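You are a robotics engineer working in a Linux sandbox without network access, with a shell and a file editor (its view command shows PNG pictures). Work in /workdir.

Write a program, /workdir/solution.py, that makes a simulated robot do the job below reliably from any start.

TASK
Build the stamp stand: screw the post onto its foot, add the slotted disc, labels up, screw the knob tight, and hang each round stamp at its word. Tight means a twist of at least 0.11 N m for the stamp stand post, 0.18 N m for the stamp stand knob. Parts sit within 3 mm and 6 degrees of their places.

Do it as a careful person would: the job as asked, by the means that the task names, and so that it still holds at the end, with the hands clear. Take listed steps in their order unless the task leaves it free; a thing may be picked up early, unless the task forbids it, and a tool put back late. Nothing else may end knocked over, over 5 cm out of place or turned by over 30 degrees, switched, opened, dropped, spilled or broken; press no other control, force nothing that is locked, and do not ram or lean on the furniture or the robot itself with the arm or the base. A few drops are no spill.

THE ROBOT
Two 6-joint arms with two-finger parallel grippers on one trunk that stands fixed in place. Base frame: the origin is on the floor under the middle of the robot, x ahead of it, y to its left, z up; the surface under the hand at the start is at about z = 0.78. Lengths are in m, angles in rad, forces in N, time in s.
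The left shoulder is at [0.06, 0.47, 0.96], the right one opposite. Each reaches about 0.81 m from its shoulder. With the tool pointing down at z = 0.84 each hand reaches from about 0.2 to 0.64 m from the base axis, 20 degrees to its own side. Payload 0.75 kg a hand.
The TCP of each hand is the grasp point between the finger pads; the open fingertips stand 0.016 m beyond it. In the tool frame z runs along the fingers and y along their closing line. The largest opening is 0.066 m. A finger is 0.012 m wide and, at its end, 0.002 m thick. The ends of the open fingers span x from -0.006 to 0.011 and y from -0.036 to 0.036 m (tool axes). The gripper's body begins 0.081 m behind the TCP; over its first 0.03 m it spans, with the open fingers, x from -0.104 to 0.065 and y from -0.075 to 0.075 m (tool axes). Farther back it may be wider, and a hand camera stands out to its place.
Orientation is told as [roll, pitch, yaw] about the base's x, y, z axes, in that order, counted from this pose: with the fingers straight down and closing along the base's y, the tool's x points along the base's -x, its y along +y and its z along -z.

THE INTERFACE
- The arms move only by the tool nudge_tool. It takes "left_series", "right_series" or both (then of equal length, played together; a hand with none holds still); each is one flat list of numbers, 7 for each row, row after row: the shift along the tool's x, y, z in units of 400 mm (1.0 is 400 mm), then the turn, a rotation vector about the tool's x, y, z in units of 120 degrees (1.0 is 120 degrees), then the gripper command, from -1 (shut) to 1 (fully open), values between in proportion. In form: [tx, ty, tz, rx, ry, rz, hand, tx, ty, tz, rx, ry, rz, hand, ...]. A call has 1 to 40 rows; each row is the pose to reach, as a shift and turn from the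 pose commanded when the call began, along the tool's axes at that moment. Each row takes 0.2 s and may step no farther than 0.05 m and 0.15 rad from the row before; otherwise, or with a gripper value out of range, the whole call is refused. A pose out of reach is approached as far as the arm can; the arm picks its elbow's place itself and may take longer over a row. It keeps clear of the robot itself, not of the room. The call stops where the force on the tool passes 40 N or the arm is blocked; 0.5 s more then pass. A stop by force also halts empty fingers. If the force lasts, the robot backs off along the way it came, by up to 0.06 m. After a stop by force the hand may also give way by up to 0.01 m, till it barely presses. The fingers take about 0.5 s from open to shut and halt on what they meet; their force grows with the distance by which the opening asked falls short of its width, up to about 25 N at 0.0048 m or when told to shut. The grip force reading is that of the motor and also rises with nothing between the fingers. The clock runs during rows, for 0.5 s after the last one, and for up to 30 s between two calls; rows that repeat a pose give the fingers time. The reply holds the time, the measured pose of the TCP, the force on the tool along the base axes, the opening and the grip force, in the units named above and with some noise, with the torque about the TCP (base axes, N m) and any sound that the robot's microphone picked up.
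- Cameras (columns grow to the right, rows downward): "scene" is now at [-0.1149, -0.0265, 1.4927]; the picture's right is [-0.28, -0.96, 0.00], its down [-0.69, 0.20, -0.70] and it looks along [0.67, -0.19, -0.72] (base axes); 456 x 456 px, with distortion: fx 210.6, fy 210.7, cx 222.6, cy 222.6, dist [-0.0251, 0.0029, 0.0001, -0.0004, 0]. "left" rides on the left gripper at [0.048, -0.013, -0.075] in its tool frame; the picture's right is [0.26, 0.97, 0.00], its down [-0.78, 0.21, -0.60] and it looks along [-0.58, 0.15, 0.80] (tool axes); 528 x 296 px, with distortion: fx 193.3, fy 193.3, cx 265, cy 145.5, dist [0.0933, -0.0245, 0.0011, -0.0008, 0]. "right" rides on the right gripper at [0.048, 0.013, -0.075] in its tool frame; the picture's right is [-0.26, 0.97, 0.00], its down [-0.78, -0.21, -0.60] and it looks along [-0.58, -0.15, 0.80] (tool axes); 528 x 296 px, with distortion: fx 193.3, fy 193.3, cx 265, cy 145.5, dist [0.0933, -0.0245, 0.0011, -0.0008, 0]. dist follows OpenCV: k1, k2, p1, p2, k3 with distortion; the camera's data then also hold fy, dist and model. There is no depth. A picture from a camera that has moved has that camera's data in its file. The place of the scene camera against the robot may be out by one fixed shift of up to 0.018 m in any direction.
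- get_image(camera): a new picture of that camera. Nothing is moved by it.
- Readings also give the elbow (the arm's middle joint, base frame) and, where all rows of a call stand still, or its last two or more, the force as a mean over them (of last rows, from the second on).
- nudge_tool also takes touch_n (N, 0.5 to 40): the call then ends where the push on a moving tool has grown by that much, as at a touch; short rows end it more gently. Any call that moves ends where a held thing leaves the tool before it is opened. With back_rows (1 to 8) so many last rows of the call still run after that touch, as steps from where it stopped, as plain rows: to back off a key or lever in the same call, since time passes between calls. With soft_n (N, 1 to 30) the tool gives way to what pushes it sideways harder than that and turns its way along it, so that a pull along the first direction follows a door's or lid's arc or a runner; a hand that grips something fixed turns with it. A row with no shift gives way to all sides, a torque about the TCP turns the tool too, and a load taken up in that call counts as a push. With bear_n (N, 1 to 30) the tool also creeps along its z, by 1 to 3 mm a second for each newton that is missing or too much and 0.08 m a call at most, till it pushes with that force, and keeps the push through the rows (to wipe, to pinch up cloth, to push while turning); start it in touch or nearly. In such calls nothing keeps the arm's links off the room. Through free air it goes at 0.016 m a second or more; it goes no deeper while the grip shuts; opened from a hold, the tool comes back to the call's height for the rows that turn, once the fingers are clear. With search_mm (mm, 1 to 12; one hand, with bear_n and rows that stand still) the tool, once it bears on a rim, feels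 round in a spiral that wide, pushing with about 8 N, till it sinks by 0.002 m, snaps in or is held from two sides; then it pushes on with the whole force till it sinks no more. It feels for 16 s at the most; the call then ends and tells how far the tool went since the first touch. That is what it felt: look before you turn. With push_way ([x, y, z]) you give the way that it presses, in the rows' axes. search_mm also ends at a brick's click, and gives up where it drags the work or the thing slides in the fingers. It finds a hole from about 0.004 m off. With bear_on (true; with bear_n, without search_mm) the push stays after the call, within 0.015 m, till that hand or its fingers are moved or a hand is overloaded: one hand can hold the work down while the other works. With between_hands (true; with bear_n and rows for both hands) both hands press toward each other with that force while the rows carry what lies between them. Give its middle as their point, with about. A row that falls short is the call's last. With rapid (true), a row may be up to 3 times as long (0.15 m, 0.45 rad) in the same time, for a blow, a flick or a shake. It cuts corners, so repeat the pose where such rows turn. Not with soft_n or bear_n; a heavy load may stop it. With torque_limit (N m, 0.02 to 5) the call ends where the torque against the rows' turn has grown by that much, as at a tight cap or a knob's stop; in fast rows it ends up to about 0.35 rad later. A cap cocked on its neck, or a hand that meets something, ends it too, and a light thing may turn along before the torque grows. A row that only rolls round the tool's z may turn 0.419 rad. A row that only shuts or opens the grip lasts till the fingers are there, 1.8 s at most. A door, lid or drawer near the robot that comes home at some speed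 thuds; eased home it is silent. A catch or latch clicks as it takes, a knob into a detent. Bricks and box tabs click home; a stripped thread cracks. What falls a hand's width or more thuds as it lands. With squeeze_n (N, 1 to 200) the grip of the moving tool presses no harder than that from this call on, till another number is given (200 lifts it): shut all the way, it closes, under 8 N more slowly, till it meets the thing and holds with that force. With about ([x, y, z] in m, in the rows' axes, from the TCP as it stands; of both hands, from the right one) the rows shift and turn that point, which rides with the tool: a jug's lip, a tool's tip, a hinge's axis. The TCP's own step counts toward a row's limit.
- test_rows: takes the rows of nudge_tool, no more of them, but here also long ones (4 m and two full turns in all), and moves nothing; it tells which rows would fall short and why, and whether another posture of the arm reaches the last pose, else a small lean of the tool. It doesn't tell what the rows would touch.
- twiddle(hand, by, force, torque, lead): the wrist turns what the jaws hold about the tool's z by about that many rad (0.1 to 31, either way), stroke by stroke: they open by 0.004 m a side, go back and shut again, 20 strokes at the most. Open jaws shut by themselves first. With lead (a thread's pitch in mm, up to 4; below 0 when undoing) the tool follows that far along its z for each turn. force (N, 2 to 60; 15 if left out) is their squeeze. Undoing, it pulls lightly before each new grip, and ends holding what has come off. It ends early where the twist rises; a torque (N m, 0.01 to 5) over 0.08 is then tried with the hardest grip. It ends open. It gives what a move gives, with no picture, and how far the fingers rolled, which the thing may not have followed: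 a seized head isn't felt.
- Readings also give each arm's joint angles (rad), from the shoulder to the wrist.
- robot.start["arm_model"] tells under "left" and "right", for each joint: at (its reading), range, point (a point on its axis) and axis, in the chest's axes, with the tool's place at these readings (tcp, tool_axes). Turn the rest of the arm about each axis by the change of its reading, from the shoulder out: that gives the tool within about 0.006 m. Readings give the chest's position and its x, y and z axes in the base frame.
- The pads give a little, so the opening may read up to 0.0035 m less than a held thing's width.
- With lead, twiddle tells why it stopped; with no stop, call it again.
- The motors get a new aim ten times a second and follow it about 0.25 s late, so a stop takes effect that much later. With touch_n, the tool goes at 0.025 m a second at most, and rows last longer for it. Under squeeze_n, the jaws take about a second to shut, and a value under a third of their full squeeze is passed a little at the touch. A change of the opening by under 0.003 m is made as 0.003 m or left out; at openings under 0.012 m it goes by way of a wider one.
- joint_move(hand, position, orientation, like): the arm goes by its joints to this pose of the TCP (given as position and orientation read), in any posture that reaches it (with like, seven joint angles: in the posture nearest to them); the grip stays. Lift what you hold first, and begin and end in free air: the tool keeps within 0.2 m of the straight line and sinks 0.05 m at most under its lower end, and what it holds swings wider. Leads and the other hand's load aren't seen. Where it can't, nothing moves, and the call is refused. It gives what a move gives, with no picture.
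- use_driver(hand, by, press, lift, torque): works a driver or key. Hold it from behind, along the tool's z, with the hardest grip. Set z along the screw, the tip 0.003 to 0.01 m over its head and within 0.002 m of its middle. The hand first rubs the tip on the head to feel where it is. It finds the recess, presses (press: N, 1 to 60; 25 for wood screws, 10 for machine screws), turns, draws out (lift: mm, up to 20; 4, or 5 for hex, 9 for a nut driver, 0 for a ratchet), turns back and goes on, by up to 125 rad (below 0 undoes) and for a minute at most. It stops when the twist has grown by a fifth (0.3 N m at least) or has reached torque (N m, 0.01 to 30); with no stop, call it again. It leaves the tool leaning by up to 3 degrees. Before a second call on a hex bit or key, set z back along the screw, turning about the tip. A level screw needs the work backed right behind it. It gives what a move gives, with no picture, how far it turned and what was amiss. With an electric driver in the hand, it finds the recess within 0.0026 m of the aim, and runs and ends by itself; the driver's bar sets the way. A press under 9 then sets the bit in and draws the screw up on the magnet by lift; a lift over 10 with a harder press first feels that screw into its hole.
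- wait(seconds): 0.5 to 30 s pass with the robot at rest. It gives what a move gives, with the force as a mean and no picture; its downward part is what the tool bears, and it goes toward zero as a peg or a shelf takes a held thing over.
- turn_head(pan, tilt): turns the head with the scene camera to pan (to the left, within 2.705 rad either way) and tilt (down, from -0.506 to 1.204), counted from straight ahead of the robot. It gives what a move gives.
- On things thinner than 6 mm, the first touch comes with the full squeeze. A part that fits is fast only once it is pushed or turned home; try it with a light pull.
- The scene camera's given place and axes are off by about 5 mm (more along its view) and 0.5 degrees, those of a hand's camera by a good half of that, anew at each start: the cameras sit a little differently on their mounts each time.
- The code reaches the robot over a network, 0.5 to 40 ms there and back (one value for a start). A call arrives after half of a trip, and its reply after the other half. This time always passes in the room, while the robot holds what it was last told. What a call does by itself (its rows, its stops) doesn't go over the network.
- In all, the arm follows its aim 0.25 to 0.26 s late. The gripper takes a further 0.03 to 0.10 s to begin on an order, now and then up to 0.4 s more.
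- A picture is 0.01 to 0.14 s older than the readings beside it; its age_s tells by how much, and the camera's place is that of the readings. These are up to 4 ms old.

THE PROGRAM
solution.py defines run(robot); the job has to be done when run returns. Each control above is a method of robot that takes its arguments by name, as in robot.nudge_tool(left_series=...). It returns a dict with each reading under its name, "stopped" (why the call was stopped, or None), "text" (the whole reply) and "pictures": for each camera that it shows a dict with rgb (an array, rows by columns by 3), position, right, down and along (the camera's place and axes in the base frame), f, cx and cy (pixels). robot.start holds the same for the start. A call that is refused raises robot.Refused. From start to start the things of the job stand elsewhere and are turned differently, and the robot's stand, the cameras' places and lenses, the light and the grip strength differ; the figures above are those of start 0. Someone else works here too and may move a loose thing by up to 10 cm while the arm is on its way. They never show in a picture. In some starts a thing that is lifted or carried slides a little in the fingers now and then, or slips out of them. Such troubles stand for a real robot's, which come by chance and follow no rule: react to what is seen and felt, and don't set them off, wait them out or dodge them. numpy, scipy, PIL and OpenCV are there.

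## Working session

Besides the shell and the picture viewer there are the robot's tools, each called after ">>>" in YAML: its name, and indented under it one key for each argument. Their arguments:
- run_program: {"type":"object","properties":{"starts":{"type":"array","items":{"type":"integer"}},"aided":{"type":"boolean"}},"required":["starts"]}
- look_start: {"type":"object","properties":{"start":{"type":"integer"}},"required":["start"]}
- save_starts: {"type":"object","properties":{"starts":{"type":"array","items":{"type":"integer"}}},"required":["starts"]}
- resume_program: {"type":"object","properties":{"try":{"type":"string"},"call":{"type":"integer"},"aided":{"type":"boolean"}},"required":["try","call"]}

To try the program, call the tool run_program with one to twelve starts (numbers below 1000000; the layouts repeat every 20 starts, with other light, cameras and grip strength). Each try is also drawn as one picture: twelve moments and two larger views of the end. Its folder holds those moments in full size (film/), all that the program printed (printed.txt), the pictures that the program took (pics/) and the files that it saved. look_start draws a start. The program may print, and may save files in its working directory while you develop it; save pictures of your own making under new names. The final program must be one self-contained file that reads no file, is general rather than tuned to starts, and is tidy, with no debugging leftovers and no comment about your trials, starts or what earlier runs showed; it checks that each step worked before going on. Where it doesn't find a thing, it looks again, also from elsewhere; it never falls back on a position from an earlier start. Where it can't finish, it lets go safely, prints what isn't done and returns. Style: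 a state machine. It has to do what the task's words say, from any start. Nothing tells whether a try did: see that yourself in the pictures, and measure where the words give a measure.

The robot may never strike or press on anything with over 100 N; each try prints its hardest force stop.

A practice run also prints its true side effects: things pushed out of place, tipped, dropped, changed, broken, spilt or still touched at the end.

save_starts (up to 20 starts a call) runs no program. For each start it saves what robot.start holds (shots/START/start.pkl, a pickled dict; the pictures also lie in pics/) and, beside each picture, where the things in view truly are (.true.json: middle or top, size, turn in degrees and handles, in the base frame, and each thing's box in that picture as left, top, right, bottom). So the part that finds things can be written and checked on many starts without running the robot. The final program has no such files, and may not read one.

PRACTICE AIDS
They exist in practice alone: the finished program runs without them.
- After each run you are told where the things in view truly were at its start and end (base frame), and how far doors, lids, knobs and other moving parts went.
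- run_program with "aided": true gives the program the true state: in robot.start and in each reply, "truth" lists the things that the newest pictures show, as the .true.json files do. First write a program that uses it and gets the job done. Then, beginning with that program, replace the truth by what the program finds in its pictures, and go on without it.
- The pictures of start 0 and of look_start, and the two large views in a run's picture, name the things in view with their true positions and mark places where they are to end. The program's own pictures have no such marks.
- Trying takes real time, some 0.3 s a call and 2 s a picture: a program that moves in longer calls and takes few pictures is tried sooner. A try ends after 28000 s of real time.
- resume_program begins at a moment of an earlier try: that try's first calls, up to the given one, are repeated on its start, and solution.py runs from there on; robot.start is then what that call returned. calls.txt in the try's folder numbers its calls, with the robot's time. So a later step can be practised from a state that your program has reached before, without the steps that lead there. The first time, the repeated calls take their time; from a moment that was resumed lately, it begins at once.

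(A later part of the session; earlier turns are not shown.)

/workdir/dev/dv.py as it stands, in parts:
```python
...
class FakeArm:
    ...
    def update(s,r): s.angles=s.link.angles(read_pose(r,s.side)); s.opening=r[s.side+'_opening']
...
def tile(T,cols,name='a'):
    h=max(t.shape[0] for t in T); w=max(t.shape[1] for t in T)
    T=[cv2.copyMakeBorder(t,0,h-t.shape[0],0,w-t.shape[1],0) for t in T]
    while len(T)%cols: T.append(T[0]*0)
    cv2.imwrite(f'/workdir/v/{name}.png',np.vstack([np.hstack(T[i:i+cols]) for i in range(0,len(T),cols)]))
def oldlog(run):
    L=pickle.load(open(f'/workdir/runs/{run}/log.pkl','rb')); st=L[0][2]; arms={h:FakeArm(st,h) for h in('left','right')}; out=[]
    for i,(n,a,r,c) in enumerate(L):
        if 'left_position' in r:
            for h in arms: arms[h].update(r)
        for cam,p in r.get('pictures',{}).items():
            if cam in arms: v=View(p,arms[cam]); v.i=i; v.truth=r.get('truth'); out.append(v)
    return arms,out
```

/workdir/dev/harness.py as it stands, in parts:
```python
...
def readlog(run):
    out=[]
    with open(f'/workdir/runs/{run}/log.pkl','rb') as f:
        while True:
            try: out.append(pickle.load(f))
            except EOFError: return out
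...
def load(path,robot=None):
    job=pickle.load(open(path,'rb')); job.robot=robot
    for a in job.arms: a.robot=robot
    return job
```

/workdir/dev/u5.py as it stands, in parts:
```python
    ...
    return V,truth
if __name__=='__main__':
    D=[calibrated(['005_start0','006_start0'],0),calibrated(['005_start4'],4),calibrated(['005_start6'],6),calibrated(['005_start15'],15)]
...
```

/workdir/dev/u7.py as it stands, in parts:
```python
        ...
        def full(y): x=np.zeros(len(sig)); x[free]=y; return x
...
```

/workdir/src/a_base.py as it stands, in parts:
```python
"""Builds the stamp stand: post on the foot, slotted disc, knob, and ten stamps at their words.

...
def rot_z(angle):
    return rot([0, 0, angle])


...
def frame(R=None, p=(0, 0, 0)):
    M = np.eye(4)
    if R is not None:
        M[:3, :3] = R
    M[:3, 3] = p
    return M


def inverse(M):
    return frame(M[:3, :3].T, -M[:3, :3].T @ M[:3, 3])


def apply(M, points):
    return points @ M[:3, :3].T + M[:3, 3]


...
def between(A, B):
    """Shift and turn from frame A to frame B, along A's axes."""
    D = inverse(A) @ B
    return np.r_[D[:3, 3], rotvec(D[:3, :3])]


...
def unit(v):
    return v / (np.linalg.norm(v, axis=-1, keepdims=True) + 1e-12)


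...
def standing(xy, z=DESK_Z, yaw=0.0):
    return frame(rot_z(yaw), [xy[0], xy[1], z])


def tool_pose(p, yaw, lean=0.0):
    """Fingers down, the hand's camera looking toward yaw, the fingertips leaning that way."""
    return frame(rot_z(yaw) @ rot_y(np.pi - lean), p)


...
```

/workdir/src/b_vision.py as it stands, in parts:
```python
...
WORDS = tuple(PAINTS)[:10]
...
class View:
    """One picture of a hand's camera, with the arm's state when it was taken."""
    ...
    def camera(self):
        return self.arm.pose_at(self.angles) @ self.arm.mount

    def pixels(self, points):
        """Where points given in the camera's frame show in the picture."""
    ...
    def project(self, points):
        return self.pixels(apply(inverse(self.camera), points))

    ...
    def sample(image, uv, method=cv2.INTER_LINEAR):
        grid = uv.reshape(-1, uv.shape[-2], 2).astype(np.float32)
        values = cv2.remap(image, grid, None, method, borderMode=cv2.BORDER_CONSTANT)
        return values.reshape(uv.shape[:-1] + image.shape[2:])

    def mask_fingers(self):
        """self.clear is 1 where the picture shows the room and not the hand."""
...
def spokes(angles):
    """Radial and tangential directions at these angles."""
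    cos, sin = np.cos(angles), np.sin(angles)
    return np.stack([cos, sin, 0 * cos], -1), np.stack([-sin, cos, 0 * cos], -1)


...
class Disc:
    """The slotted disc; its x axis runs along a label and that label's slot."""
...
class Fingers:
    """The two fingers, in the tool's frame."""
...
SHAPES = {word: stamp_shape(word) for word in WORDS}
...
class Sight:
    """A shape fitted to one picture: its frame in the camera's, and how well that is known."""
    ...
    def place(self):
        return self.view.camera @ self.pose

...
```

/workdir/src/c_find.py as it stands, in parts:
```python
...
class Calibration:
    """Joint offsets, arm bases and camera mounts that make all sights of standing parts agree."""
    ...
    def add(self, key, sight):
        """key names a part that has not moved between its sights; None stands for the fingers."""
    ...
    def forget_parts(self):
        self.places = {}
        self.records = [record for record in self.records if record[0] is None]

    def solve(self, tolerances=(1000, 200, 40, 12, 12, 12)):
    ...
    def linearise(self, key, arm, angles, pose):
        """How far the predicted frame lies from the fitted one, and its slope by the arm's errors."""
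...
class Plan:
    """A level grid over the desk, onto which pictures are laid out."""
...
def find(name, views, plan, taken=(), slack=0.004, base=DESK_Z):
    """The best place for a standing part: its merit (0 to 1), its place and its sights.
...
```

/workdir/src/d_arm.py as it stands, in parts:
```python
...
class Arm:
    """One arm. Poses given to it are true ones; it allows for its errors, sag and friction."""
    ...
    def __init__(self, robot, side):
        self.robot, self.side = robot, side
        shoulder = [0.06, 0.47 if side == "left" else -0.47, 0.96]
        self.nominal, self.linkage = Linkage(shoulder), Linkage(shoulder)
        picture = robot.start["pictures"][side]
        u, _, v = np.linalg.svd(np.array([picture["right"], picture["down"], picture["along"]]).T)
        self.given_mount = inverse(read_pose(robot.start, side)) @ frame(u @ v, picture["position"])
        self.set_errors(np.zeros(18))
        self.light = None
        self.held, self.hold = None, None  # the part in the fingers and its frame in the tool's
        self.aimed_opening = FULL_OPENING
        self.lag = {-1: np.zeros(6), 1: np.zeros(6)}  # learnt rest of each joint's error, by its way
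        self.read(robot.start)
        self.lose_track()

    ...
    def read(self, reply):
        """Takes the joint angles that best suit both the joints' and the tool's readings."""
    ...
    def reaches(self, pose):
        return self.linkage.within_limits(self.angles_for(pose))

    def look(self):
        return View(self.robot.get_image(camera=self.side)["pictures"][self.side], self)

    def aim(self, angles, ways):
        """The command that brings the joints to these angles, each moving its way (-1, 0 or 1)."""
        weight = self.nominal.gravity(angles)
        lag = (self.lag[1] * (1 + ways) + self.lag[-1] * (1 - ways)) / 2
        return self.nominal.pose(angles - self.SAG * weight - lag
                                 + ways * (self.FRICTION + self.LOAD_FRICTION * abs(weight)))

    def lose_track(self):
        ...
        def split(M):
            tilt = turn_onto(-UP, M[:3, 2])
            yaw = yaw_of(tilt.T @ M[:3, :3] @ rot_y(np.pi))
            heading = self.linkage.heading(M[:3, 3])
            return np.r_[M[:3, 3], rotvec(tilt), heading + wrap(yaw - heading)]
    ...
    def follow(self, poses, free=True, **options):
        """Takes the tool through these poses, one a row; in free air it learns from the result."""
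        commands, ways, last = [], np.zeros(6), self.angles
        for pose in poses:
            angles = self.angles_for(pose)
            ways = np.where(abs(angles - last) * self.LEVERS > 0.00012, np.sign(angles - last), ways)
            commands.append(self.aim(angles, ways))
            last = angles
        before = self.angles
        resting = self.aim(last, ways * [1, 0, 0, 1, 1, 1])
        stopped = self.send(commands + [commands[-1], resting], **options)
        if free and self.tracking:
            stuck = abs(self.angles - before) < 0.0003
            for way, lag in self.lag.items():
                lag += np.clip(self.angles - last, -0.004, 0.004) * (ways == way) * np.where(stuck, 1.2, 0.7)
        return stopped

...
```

```bash
cd /workdir; python3 - <<'E'
s=open('src/d_arm.py').read()
a=s.index("    SAG = "); b=s.index("    LEVERS")
s=s[:a]+'''    # A joint rests off its aim by its sag, and trails it by its friction: rad, and rad per N m of weight.
    SAG = np.array([[0, 7, 6.6, 0, 0, 0], [0, 2.2, 0, 22, 5, 0]]) / 1000
    FRICTION = np.array([[2, 6.5, 7.3, 0.8, 1.5, 2], [0, 2.1, 0, 0, 0, 0]]) / 1000
'''+s[b:]
s=s.replace('''        return self.nominal.pose(angles - self.SAG * weight - lag
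                                 + ways * (self.FRICTION + self.LOAD_FRICTION * abs(weight)))
''','''        sag, friction = self.SAG[0] + self.SAG[1] * weight, self.FRICTION[0] + self.FRICTION[1] * abs(weight)
        return self.nominal.pose(angles - sag - lag + ways * friction)
''')
s=s.replace('''            stuck = abs(self.angles - before) < 0.0003
            for way, lag in self.lag.items():
                lag += np.clip(self.angles - last, -0.004, 0.004) * (ways == way) * np.where(stuck, 1.2, 0.7)
''','''            gain = 0.6 if len(poses) < 8 else 0.25
            for way, lag in self.lag.items():
                lag += gain * np.clip(self.angles - last, -0.004, 0.004) * (ways == way)
''').replace("        before = self.angles\n","")
s=s.replace('''    def look(self):''','''    def view_pose(self, target, yaw, lean, distance):
        """A pose that shows the target just above the fingertips, leaning more where the reach asks it."""
        heading = self.linkage.heading(target)
        eye_to_target = self.mount[:3, 3] + distance * unit(np.array([-0.23, 0, 1]))
        for extra in np.radians(np.arange(0, 51, 5)):
            R = rot(-extra * spokes(heading)[1]) @ tool_pose(target, yaw, lean)[:3, :3]
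            pose = frame(R, target - R @ eye_to_target)
            if self.reaches(pose):
                return pose
        return None

    def look(self):''')
open('src/d_arm.py','w').write(s)
s=open('src/c_find.py').read()
s+='''

def label_colours(sights):
    """How much each of the disc's ten labels looks like each word's paint."""
    likeness, weight = np.zeros((10, len(WORDS))), np.full((10, 1), 1e-6)
    near, far, wide = Disc.LABEL
    x, y = np.meshgrid(np.linspace(near + 0.002, far - 0.002, 12), np.linspace(0.0015 - wide, wide - 0.0015, 5))
    patch = np.stack([x.ravel(), y.ravel(), np.full(x.size, Disc.PLATE)], 1)
    for sight in sights:
        view = sight.view
        uv = view.pixels(apply(sight.pose, np.array([patch @ rot_z(k * np.pi / 5).T for k in range(10)])))
        shown = view.sample(view.clear, uv) / np.linalg.norm(sight.pose[:3, 3]) ** 2
        likeness += np.stack([(view.sample(view.likeness(word), uv) * shown).sum(1) for word in WORDS], 1)
        weight += shown.sum(1)[:, None]
    return likeness / weight


def align_slots(sights, place):
    """Numbers the slots of each sight of the disc as they are numbered at this place."""
    for sight in sights:
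        turn = rot_z(np.round(between(sight.place, place)[5] / (np.pi / 5)) * np.pi / 5)
        change = np.kron(np.eye(2), turn)
        sight.pose = sight.pose @ frame(turn)
        sight.weight, sight.pull = change.T @ sight.weight @ change, change.T @ sight.pull


'''
open('src/c_find.py','w').write(s)
E
cat > dev/u11.py <<'E'
from harness import *
from d_arm import *
import json
from dv import overlay,tile
class Rb: pass
def short(n): return n.replace('stamp stand ','').replace(' stamp','').replace('slotted ','')
def truth_of(start):
    truth={}
    for c in('scene','left','right'):
        for t in json.load(open(f'/workdir/shots/{start%20}/pics/000_{c}.true.json'))['things']: truth[short(t['name'])]=np.array(t['centre'][:2])
    return truth
def views_of(run,upto=1e9):
    L=readlog(run); rb=Rb(); rb.start=L[0][3]; arms={h:Arm(rb,h) for h in('left','right')}; V=[]
    for n,name,a,r in L[1:]:
        if n>upto: break
        if 'left_position' in r:
            for A in arms.values(): A.read(r)
        if name=='get_image': v=View(r['pictures'][a['camera']],arms[a['camera']]); v.n=n; V.append(v)
    return arms,V
def survey(arms,V,truth,show=True):
    cal=Calibration(list(arms.values())); t0=time.time()
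    for h,a in arms.items():
        S=[Sight(v,Fingers(v.opening),inverse(a.mount),[.004]*3+[.005]*3,reach=20) for v in V if v.arm is a]
        for s in sorted(S,key=lambda s:-s.support)[:3]: cal.add(None,s)
    cal.solve()
    for v in V: v.mask_fingers()
    for slack in(0.025,0.004):
        plan=Plan(); taken=[]; cal.forget_parts(); allS={}
        for name in ('disc','foot')+WORDS+('post','knob'):
            if slack>.01 and name in('final','credit','post','knob'): continue
            m,p,S=find(name,V,plan,taken,slack)
            if p is None: print(name,'none'); continue
            if show: print('  ',name,'%.2f'%m,(p[:2,3]-truth[name])*1000,len(S),np.array([s.support for s in S]).round(1).tolist() if 0 else '',end=';')
            taken.append((p[:2,3],SHAPES[name].radius+0.012)); allS[name]=S
            cal.places[name]=p
            if name=='disc': align_slots(S,p)
            for s in S: cal.add(name,s)
        cal.solve()
        chi={}
        for key,arm,q,pose,sc,rest in cal.records: e=sc@cal.linearise(key,arm,q,pose)[0]+rest; chi.setdefault(key if key not in WORDS else 'stamp',[]).append(e@e)
        print(); print({k:(len(c),int(np.median(c)),int(max(c))) for k,c in chi.items()},'%.1f s'%(time.time()-t0))
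    for a in arms.values(): print(a.side,a.errors*1000)
    return cal,allS
if __name__=='__main__':
  for run in sys.argv[1:]:
    arms,V=views_of(run); cal,allS=survey(arms,V,truth_of(int(run.split('start')[1])))
    C=label_colours(allS['disc']); r,c=linear_sum_assignment(-C); print([WORDS[k] for k in c],C[r,c])
    pickle.dump((arms,V,cal,allS),open(f'S_{run}.pkl','wb'))
E
cd dev; python3 u11.py 007_start0 007_start7 007_start12 007_start14
```

```text
   disc 0.71 [10.4  14.55] 5 ;   foot 0.73 [ 3.53 18.54] 4 ;   void 0.73 [ 5.18 -6.46] 3 ;   rush 0.56 [ 4.24 14.06] 5 ;   due 0.66 [-0.25 -7.19] 7 ;   posted 0.51 [10.52 13.29] 3 ;   sent 0.66 [ 6.58 -5.29] 7 ;   copy 0.76 [ 6.49 12.47] 4 ;   audit 0.80 [ -0.65 -11.59] 3 ;   draft 0.73 [ 4.86 12.89] 4 ;
{None: (6, 3, 10), 'disc': (5, 9, 634), 'foot': (4, 17, 66), 'stamp': (36, 5, 278)} 7.5 s
   disc 0.83 [-9.29 -1.53] 5 ;   foot 0.50 [-8.95 -2.5 ] 2 ;   void 0.68 [-8.76 -1.25] 4 ;   rush 0.54 [-9.14 -1.79] 5 ;   due 0.74 [-7.41 -2.4 ] 8 ;   posted 0.49 [-8.48 -1.35] 3 ;   sent 0.65 [-7.56 -1.58] 7 ;   copy 0.74 [-9.73 -3.21] 2 ;   audit 0.79 [-7.38 -1.78] 3 ;   draft 0.74 [-8.97 -1.25] 4 ;   final 0.76 [-7.57 -1.4 ] 6 ;credit none
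   post 0.70 [-6.74 -2.32] 3 ;   knob 0.57 [-8.15 -3.12] 3 ;
{None: (6, 3, 12), 'disc': (5, 4, 9), 'foot': (2, 1, 3), 'stamp': (42, 2, 85), 'post': (3, 3, 4), 'knob': (3, 2, 3)} 16.7 s
left [-11.86   4.9   -8.97  17.69  29.56  93.    -0.34  -1.24  -1.29  -4.36   0.58  -0.02   2.05  -0.75  -2.67  -0.84  -0.3   -0.55]
right [  6.34   4.49  -5.8  -33.74  58.2    9.25   0.34   1.25  -3.6   -0.71   1.03   0.01  -1.16   2.71   2.92  -6.34   2.69  -2.51]
['sent', 'copy', 'audit', 'draft', 'final', 'credit', 'void', 'rush', 'due', 'posted'] [0.41 0.5  0.67 0.91 0.92 0.45 0.15 0.03 0.66 0.43]
   disc 0.70 [-2.94 -6.09] 5 ;   foot 0.79 [-4.59 -2.69] 6 ;   void 0.77 [-2.73 -0.28] 4 ;   rush 0.54 [-7.29 -8.94] 5 ;   due 0.79 [-0.1  -3.67] 6 ;   posted 0.64 [-3.53 -2.1 ] 3 ;   sent 0.71 [-1.36 -0.5 ] 6 ;   copy 0.73 [2.92 0.66] 4 ;   audit 0.81 [-1.36 -1.93] 5 ;   draft 0.64 [ 3.91 -6.3 ] 1 ;
{None: (6, 1, 1), 'disc': (5, 2, 286), 'foot': (6, 1, 4), 'stamp': (34, 3, 158)} 7.5 s
   disc 0.74 [4.47 3.92] 4 ;   foot 0.79 [2.   3.83] 7 ;   void 0.77 [1.61 1.52] 4 ;   rush 0.49 [3.6  4.32] 5 ;   due 0.79 [-1.15  2.42] 6 ;   posted 0.66 [3.28 5.51] 3 ;   sent 0.69 [1.96 3.29] 6 ;   copy 0.75 [2.03 4.75] 4 ;   audit 0.79 [0.47 1.12] 5 ;   draft 0.68 [2.34 3.42] 2 ;   final 0.72 [1.92 2.47] 2 ;   credit 0.38 [ 301.46 -357.13] 1 ;   post 0.65 [-0.24  2.08] 4 ;   knob 0.67 [1.07 0.28] 2 ;
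{None: (6, 0, 1), 'disc': (4, 1, 1), 'foot': (7, 1, 2), 'stamp': (38, 2, 113), 'post': (4, 2, 7), 'knob': (2, 1, 1)} 16.7 s
left [ 12.42   0.27  -2.65 -12.08  13.29 -21.67   0.63  -0.92  -3.18  -1.7   -4.53   0.02  -2.7   -2.3   -1.4   -1.13   7.76  -0.34]
right [ -1.94  -3.73  -4.88  22.64 -20.63  80.49  -0.64   0.93  -1.64  -0.37   2.82  -0.    -1.84   3.13   0.25   1.93   1.99   1.53]
['copy', 'audit', 'draft', 'final', 'credit', 'void', 'rush', 'due', 'posted', 'sent'] [0.36 0.6  0.68 0.86 0.43 0.19 0.1  0.74 0.26 0.21]
   disc 0.86 [-2.93 10.93] 5 ;   foot 0.87 [-7.08  8.4 ] 4 ;   void 0.56 [0.82 4.41] 5 ;   rush 0.44 [2.45 6.58] 4 ;   due 0.75 [ 3.05 -5.79] 5 ;   posted 0.59 [-14.27   4.86] 1 ;   sent 0.65 [ 5.38 -9.55] 7 ;   copy 0.76 [-0.9   5.98] 4 ;   audit 0.71 [  2.16 -13.71] 2 ;   draft 0.68 [ 2.47 11.23] 3 ;
{None: (6, 0, 1), 'disc': (5, 1, 2), 'foot': (4, 7, 30), 'stamp': (31, 6, 360)} 6.8 s
   disc 0.85 [-1.2   0.14] 5 ;   foot 0.81 [-3.41  0.67] 4 ;   void 0.61 [-4.63  0.62] 6 ;   rush 0.44 [-2.81 -0.61] 4 ;   due 0.69 [-6.07  0.15] 5 ;   posted 0.46 [-2.6  -0.56] 3 ;   sent 0.64 [-5.62  0.48] 7 ;   copy 0.75 [-2.87  0.82] 4 ;   audit 0.61 [-3.82 -0.03] 2 ;   draft 0.67 [-2.32 -0.55] 3 ;final none
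   credit 0.54 [-5.26  0.  ] 5 ;   post 0.63 [-4.85  0.73] 5 ;   knob 0.73 [-6.61 -0.71] 4 ;
{None: (6, 0, 1), 'disc': (5, 0, 2), 'foot': (4, 0, 6), 'stamp': (39, 2, 84), 'post': (5, 2, 8), 'knob': (4, 3, 3)} 15.9 s
left [-2.32  3.28 -6.05 13.83 37.14 49.85  0.82 -1.36 -1.84 -5.56  1.48 -0.   -3.17 -0.01  2.04 -0.91 -5.84  0.2 ]
right [ 15.64   7.39  -3.25 -39.15   6.16 -14.15  -0.83   1.37  -1.03  -4.02  -9.03   0.03   1.33  -1.92  -1.26 -10.15   4.86   6.51]
['audit', 'draft', 'final', 'credit', 'void', 'rush', 'due', 'posted', 'sent', 'copy'] [0.58 0.93 0.95 0.22 0.07 0.   0.64 0.29 0.19 0.36]
   disc 0.70 [1.65 1.71] 4 ;   foot 0.73 [2.64 4.07] 4 ;   void 0.59 [-0.35  3.87] 3 ;   rush 0.71 [1.35 4.39] 6 ;   due 0.81 [ 2.34 -9.21] 6 ;   posted 0.70 [-0.59  7.08] 2 ;   sent 0.63 [1.68 2.38] 5 ;   copy 0.76 [1.84 2.03] 4 ;audit none
   draft 0.77 [0.62 3.07] 5 ;
{None: (6, 0, 1), 'disc': (4, 3, 99), 'foot': (4, 1, 1), 'stamp': (31, 3, 203)} 6.6 s
   disc 0.75 [-4.34  1.13] 4 ;   foot 0.74 [-4.97  0.69] 4 ;   void 0.55 [-5.16 -0.11] 3 ;   rush 0.70 [-5.24  0.39] 6 ;   due 0.78 [-4.93 -0.69] 5 ;   posted 0.69 [-4.36  1.53] 2 ;   sent 0.72 [-5.52  0.14] 6 ;   copy 0.77 [-5.45  1.26] 4 ;audit none
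   draft 0.76 [-4.47  1.11] 5 ;   final 0.65 [-4.98 -1.08] 1 ;   credit 0.40 [ 201.72 -359.27] 2 ;   post 0.64 [-6.6  -0.13] 6 ;   knob 0.62 [-5.74 -1.82] 5 ;
{None: (6, 0, 1), 'disc': (4, 1, 7), 'foot': (4, 1, 1), 'stamp': (34, 2, 14), 'post': (6, 4, 17), 'knob': (5, 1, 1)} 15.5 s
left [-6.53  3.13  3.1  17.84 21.   26.15  0.02  0.59  2.36  2.59 -1.78 -0.01 -1.89 -0.5   0.65  0.85  4.2  -5.48]
right [  6.72  -3.04  -1.2   -6.    21.55 -12.08  -0.01  -0.58  -1.68  -1.42  -1.53   0.01   3.44   0.01   0.83  -6.14   2.61   0.68]
['sent', 'copy', 'audit', 'draft', 'final', 'credit', 'void', 'rush', 'due', 'posted'] [0.26 0.44 0.65 0.93 0.96 0.2  0.16 0.08 0.79 0.28]
```

```bash
cd /workdir/dev; cat > u12.py <<'E'
from u11 import *
np.set_printoptions(precision=2,suppress=True,linewidth=220)
P={}; T={}
def add(k,v,pts):
    uv=v.project(pts); ok=v.sample(v.clear,uv)>.99
    if ok.mean()<.8: return False
    P.setdefault(k,[]).append(v.sample(v.colours,uv)[ok]); return True
runs=sys.argv[1:]
for run in runs:
    arms,V,cal,allS=pickle.load(open(f'S_{run}.pkl','rb')); t=truth_of(int(run.split('start')[1]))
    good=[n for n in cal.places if np.linalg.norm(cal.places[n][:2,3]-t[n])<.02]
    A=np.array([[*t[n],1] for n in good]); X=np.linalg.lstsq(A,np.array([cal.places[n][:2,3] for n in good]),rcond=None)[0]
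    pl={n:standing(np.r_[t[n],1]@X) for n in WORDS+('post','knob','foot')}; pl.update({n:cal.places[n] for n in good})
    o=spokes(np.arange(24)*np.pi/12)[0]
    for v in V:
        eye=v.camera[:3,3]
        for n,p in pl.items():
            if np.linalg.norm(eye[:2]-p[:2,3])>1.1*(eye[2]-.85): continue
            if n=='disc': continue
            _,z,r=FACES[n]
            if add((n,'top'),v,apply(p,np.vstack([o*r*f+UP*z for f in(.55,.75)]))):
                c=v.project(apply(p,UP[None]*z*.7))[0]; im=(cv2.getRectSubPix(v.colours,(44,44),tuple(map(float,c)))*190).clip(0,255).astype(np.uint8)[...,::-1]
                T.setdefault(n,[]).append(cv2.resize(im,(66,66),interpolation=cv2.INTER_CUBIC))
            if n in WORDS and np.linalg.norm(eye[:2]-p[:2,3])>.08:
                b=np.arctan2(*(eye[:2]-p[:2,3])[::-1]); add((n,'side'),v,p[:3,3]+np.vstack([spokes(b+np.linspace(-.7,.7,7))[0]*.0106+UP*z for z in(.056,.060)]))
    C=label_colours(allS['disc']); k0=np.argmax([sum(C[(k+j)%10,j] for j in range(10)) for k in range(10)])
    for s in allS['disc']:
        for j,w in enumerate(WORDS):
            x,y=np.meshgrid(np.linspace(.027,.054,12),np.linspace(-.0045,.0045,5)); add((w,'label'),s.view,apply(s.place@frame(rot_z((k0+j)*np.pi/5)),np.stack([x.ravel(),y.ravel(),0*x.ravel()+.0042],1)))
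for k in sorted(P,key=lambda k:k[1]):
    c=np.vstack(P[k]); h=cv2.cvtColor(c[None],cv2.COLOR_RGB2HSV)[0]; m=np.degrees(np.angle(np.exp(1j*np.radians(h[:,0])).mean())); hh=(h[:,0]-m+180)%360-180+m
    q=[10,50,90]; print('%-7s%-6s'%k,len(P[k]),'H',np.percentile(hh,q).round(),'S',np.percentile(h[:,1],q),'V',np.percentile(h[:,2],q))
tile([ (T[n]*20)[int(i*len(T[n])/20) if len(T[n])>20 else i] for n in ('rush','void','final','credit','post','knob','audit','draft') for i in range(20)],20)
E
rm -f ../v/a.png; python3 u12.py 007_start0 007_start7 007_start12 007_start14
```

```text
void   label  15 H [-9. -3.  2.] S [0.25 0.32 0.43] V [0.92 1.11 1.33]
rush   label  16 H [22. 24. 25.] S [0.33 0.42 0.55] V [1.03 1.23 1.41]
due    label  16 H [48. 50. 51.] S [0.43 0.57 0.73] V [0.69 0.94 1.19]
posted label  18 H [129. 140. 148.] S [0.21 0.27 0.34] V [0.66 0.81 1.04]
sent   label  17 H [-177. -173. -169.] S [0.28 0.35 0.43] V [0.85 1.08 1.34]
copy   label  18 H [-138. -136. -134.] S [0.32 0.39 0.5 ] V [0.85 1.08 1.42]
audit  label  18 H [-105.  -99.  -96.] S [0.25 0.32 0.43] V [0.78 0.99 1.35]
draft  label  16 H [-38. -32. -26.] S [0.21 0.27 0.35] V [0.88 1.11 1.35]
final  label  14 H [-143. -136. -125.] S [0.05 0.08 0.1 ] V [0.9  1.25 1.55]
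credit label  13 H [-139. -126.   31.] S [0.02 0.07 0.11] V [0.38 0.61 0.89]
void   side   16 H [ 7. 11. 15.] S [0.75 0.79 0.84] V [0.48 0.63 0.8 ]
due    side   21 H [39. 43. 47.] S [0.73 0.8  0.86] V [0.66 0.87 1.11]
final  side   10 H [10. 27. 30.] S [0.09 0.25 0.47] V [0.67 0.82 1.04]
credit side   15 H [27. 30. 32.] S [0.48 0.59 0.69] V [0.22 0.28 0.38]
sent   side   23 H [ 99. 164. 176.] S [0.24 0.38 0.56] V [0.35 0.56 0.68]
audit  side   7 H [-72. -31.   1.] S [0.36 0.43 0.48] V [0.34 0.39 0.5 ]
rush   side   14 H [23. 24. 26.] S [0.78 0.85 0.9 ] V [0.65 0.73 1.1 ]
posted side   12 H [ 65.  85. 120.] S [0.4  0.45 0.54] V [0.31 0.45 0.63]
copy   side   15 H [-131. -124.  -59.] S [0.18 0.39 0.57] V [0.31 0.52 0.94]
draft  side   15 H [-20.   1.   9.] S [0.37 0.44 0.51] V [0.68 0.8  1.1 ]
void   top    18 H [-4.  1.  4.] S [0.3  0.55 0.71] V [0.89 1.09 1.28]
due    top    25 H [47. 49. 53.] S [0.55 0.7  0.75] V [0.98 1.18 1.37]
audit  top    9 H [-101.  -94.  -87.] S [0.31 0.46 0.56] V [0.66 0.84 1.17]
final  top    9 H [-143. -137.  -46.] S [0.03 0.1  0.15] V [1.11 1.59 1.75]
credit top    14 H [-128.  -53.   23.] S [0.04 0.07 0.21] V [0.21 0.48 0.93]
post   top    22 H [-134.  -11.   27.] S [0.04 0.1  0.26] V [0.36 0.56 1.4 ]
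knob   top    12 H [-125.  -98.    2.] S [0.05 0.08 0.13] V [0.29 0.4  0.71]
sent   top    26 H [-183. -177. -172.] S [0.32 0.53 0.66] V [0.76 0.92 1.15]
rush   top    19 H [16. 23. 26.] S [0.3  0.58 0.79] V [1.18 1.37 1.56]
posted top    11 H [128. 138. 156.] S [0.19 0.35 0.5 ] V [0.63 0.84 1.16]
draft  top    14 H [-45. -32. -24.] S [0.18 0.29 0.35] V [1.14 1.41 1.54]
copy   top    14 H [-137. -136. -133.] S [0.39 0.61 0.71] V [0.74 1.05 1.24]
foot   top    9 H [-132. -123.  -96.] S [0.04 0.08 0.14] V [0.32 0.46 0.62]
```

View /workdir/v/a.png

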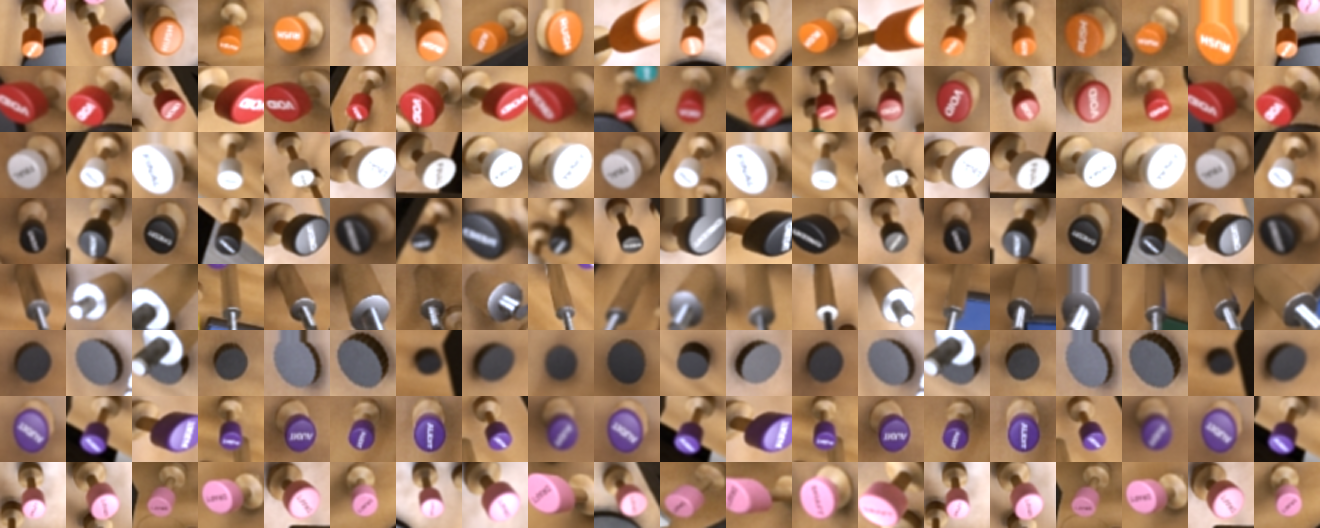

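```bash
cd /workdir; ls; wc -l src/*; cat src/a_base.py
```

```text
dev
pics
runs
shots
solution.py
src
start0
tab.py
v
      0 src/__pycache__
    174 src/a_base.py
    349 src/b_vision.py
    202 src/c_find.py
    178 src/d_arm.py
    903 total
"""Builds the stamp stand: post on the foot, slotted disc, knob, and ten stamps at their words.

The parts are found by colour and located by fitting their outlines to the hand cameras'
pictures. The same fits calibrate both arms. A state machine (class Job) does the steps.
"""
import cv2
import numpy as np
from scipy.optimize import linear_sum_assignment

DESK_Z = 0.78
UP = np.array([0.0, 0.0, 1.0])


# ---------------------------------------------------------------- rigid motions

def skew(v):
    return np.array([[0.0, -v[2], v[1]], [v[2], 0.0, -v[0]], [-v[1], v[0], 0.0]])


def rot(vector):
    """Rotation matrix of a rotation vector."""
    return cv2.Rodrigues(np.asarray(vector, float))[0]


def rot_y(angle):
    return rot([0, angle, 0])


def rot_z(angle):
    return rot([0, 0, angle])


def rotvec(R):
    """Rotation vector of a rotation matrix."""
    v = np.array([R[2, 1] - R[1, 2], R[0, 2] - R[2, 0], R[1, 0] - R[0, 1]]) / 2
    return v if np.trace(R) > 2.9999 else cv2.Rodrigues(np.ascontiguousarray(R))[0].ravel()


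def frame(R=None, p=(0, 0, 0)):
    M = np.eye(4)
    if R is not None:
        M[:3, :3] = R
    M[:3, 3] = p
    return M


def inverse(M):
    return frame(M[:3, :3].T, -M[:3, :3].T @ M[:3, 3])


def apply(M, points):
    return points @ M[:3, :3].T + M[:3, 3]


def nudge(x):
    """Frame of a shift x[:3] and a turn x[3:]."""
    return frame(rot(x[3:]), x[:3])


def between(A, B):
    """Shift and turn from frame A to frame B, along A's axes."""
    D = inverse(A) @ B
    return np.r_[D[:3, 3], rotvec(D[:3, :3])]


def shifted(M, by):
    return frame(M[:3, :3], M[:3, 3] + by)


def at_height(M, z):
    return frame(M[:3, :3], [M[0, 3], M[1, 3], z])


def unit(v):
    return v / (np.linalg.norm(v, axis=-1, keepdims=True) + 1e-12)


def wrap(angle):
    return (angle + np.pi) % (2 * np.pi) - np.pi


def turn_onto(a, b):
    """The least rotation that takes the direction a to the direction b."""
    axis = np.cross(a, b)
    return rot(unit(axis) * np.arctan2(np.linalg.norm(axis), a @ b))


def tilt_of(M):
    return np.arccos(np.clip(M[2, 2], -1, 1))


def yaw_of(M):
    return np.arctan2(M[1, 0], M[0, 0])


def apart(A, B):
    """Level distance between two frames."""
    return np.linalg.norm(A[:2, 3] - B[:2, 3])


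def standing(xy, z=DESK_Z, yaw=0.0):
    return frame(rot_z(yaw), [xy[0], xy[1], z])


def tool_pose(p, yaw, lean=0.0):
    """Fingers down, the hand's camera looking toward yaw, the fingertips leaning that way."""
    return frame(rot_z(yaw) @ rot_y(np.pi - lean), p)


def blend(A, B, share):
    return A @ nudge(between(A, B) * share)


# ---------------------------------------------------------------- arm geometry

class Linkage:
    """Waist, shoulder, elbow, forearm roll, wrist pitch and wrist roll of one arm."""
    UPPER_ARM = np.array([0.05955, 0.0, 0.3])
    FOREARM = 0.3
    HAND = 0.2
    AXES = (2, 1, 1, 2, 1, 2)
    LOW = np.array([-3.0, -1.7, 0.16, -2.9, 0.15, -2.95])
    HIGH = np.array([3.0, 1.17, 3.0, 2.9, 2.14, 2.95])

    def __init__(self, shoulder):
        self.base = frame(None, shoulder)

    def chain(self, q):
        """The tool's frame, and each joint's axis and a point on it."""
        links = (0 * UP, self.UPPER_ARM, self.FOREARM * UP, 0 * UP, 0 * UP, self.HAND * UP)
        R, p, axes, points = self.base[:3, :3], self.base[:3, 3], [], []
        for angle, axis, link in zip(q, self.AXES, links):
            axes.append(R[:, axis])
            points.append(p)
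            R = R @ (rot_y(angle) if axis == 1 else rot_z(angle))
            p = p + R @ link
        return frame(R, p), np.array(axes), np.array(points)

    def pose(self, q):
        return self.chain(q)[0]

    def angles(self, M):
        """Joint angles for a tool frame, the elbow up; the arm is stretched if that is too far."""
        M = inverse(self.base) @ M
        w = M[:3, 3] - self.HAND * M[:3, 2]
        upper, bend = np.linalg.norm(self.UPPER_ARM), np.arctan2(*self.UPPER_ARM[::2])
        cos = (w @ w - upper ** 2 - self.FOREARM ** 2) / (2 * upper * self.FOREARM)
        elbow = np.arccos(np.clip(cos, -1, 1))
        shoulder = np.arctan2(np.hypot(w[0], w[1]), w[2]) - np.arctan2(
            self.FOREARM * np.sin(elbow), upper + self.FOREARM * np.cos(elbow))
        waist = np.arctan2(w[1], w[0])
        W = (rot_z(waist) @ rot_y(shoulder + elbow)).T @ M[:3, :3]
        return np.array([waist, shoulder - bend, elbow + bend, np.arctan2(W[1, 2], W[0, 2]),
                         np.arccos(np.clip(W[2, 2], -1, 1)), np.arctan2(W[2, 1], -W[2, 0])])

    def within_limits(self, q):
        return bool(np.all(q > self.LOW) and np.all(q < self.HIGH) and q[2] > 0.5)

    def gravity(self, q):
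        """The torque of the arm's own weight on each joint."""
        tool, axes, points = self.chain(q)
        masses = ((0.8, (points[1] + points[2]) / 2, 2), (0.8, (points[2] + points[4]) / 2, 4),
                  (0.75, apply(tool, np.array([-0.01, 0, -0.11])), 6))
        return sum((np.cross(middle - points, -9.81 * mass * UP) * axes).sum(1) * (np.arange(6) < borne_by)
                   for mass, middle, borne_by in masses)

    def heading(self, p):
        return np.arctan2(p[1] - self.base[1, 3], p[0] - self.base[0, 3])


def read_pose(reply, side):
    roll, pitch, yaw = reply[side + "_orientation"]
    R = rot_z(yaw) @ rot_y(pitch) @ rot([roll, 0, 0]) @ rot_y(np.pi)
    return frame(R, reply[side + "_position"])wc: src/__pycache__: Is a directory
```

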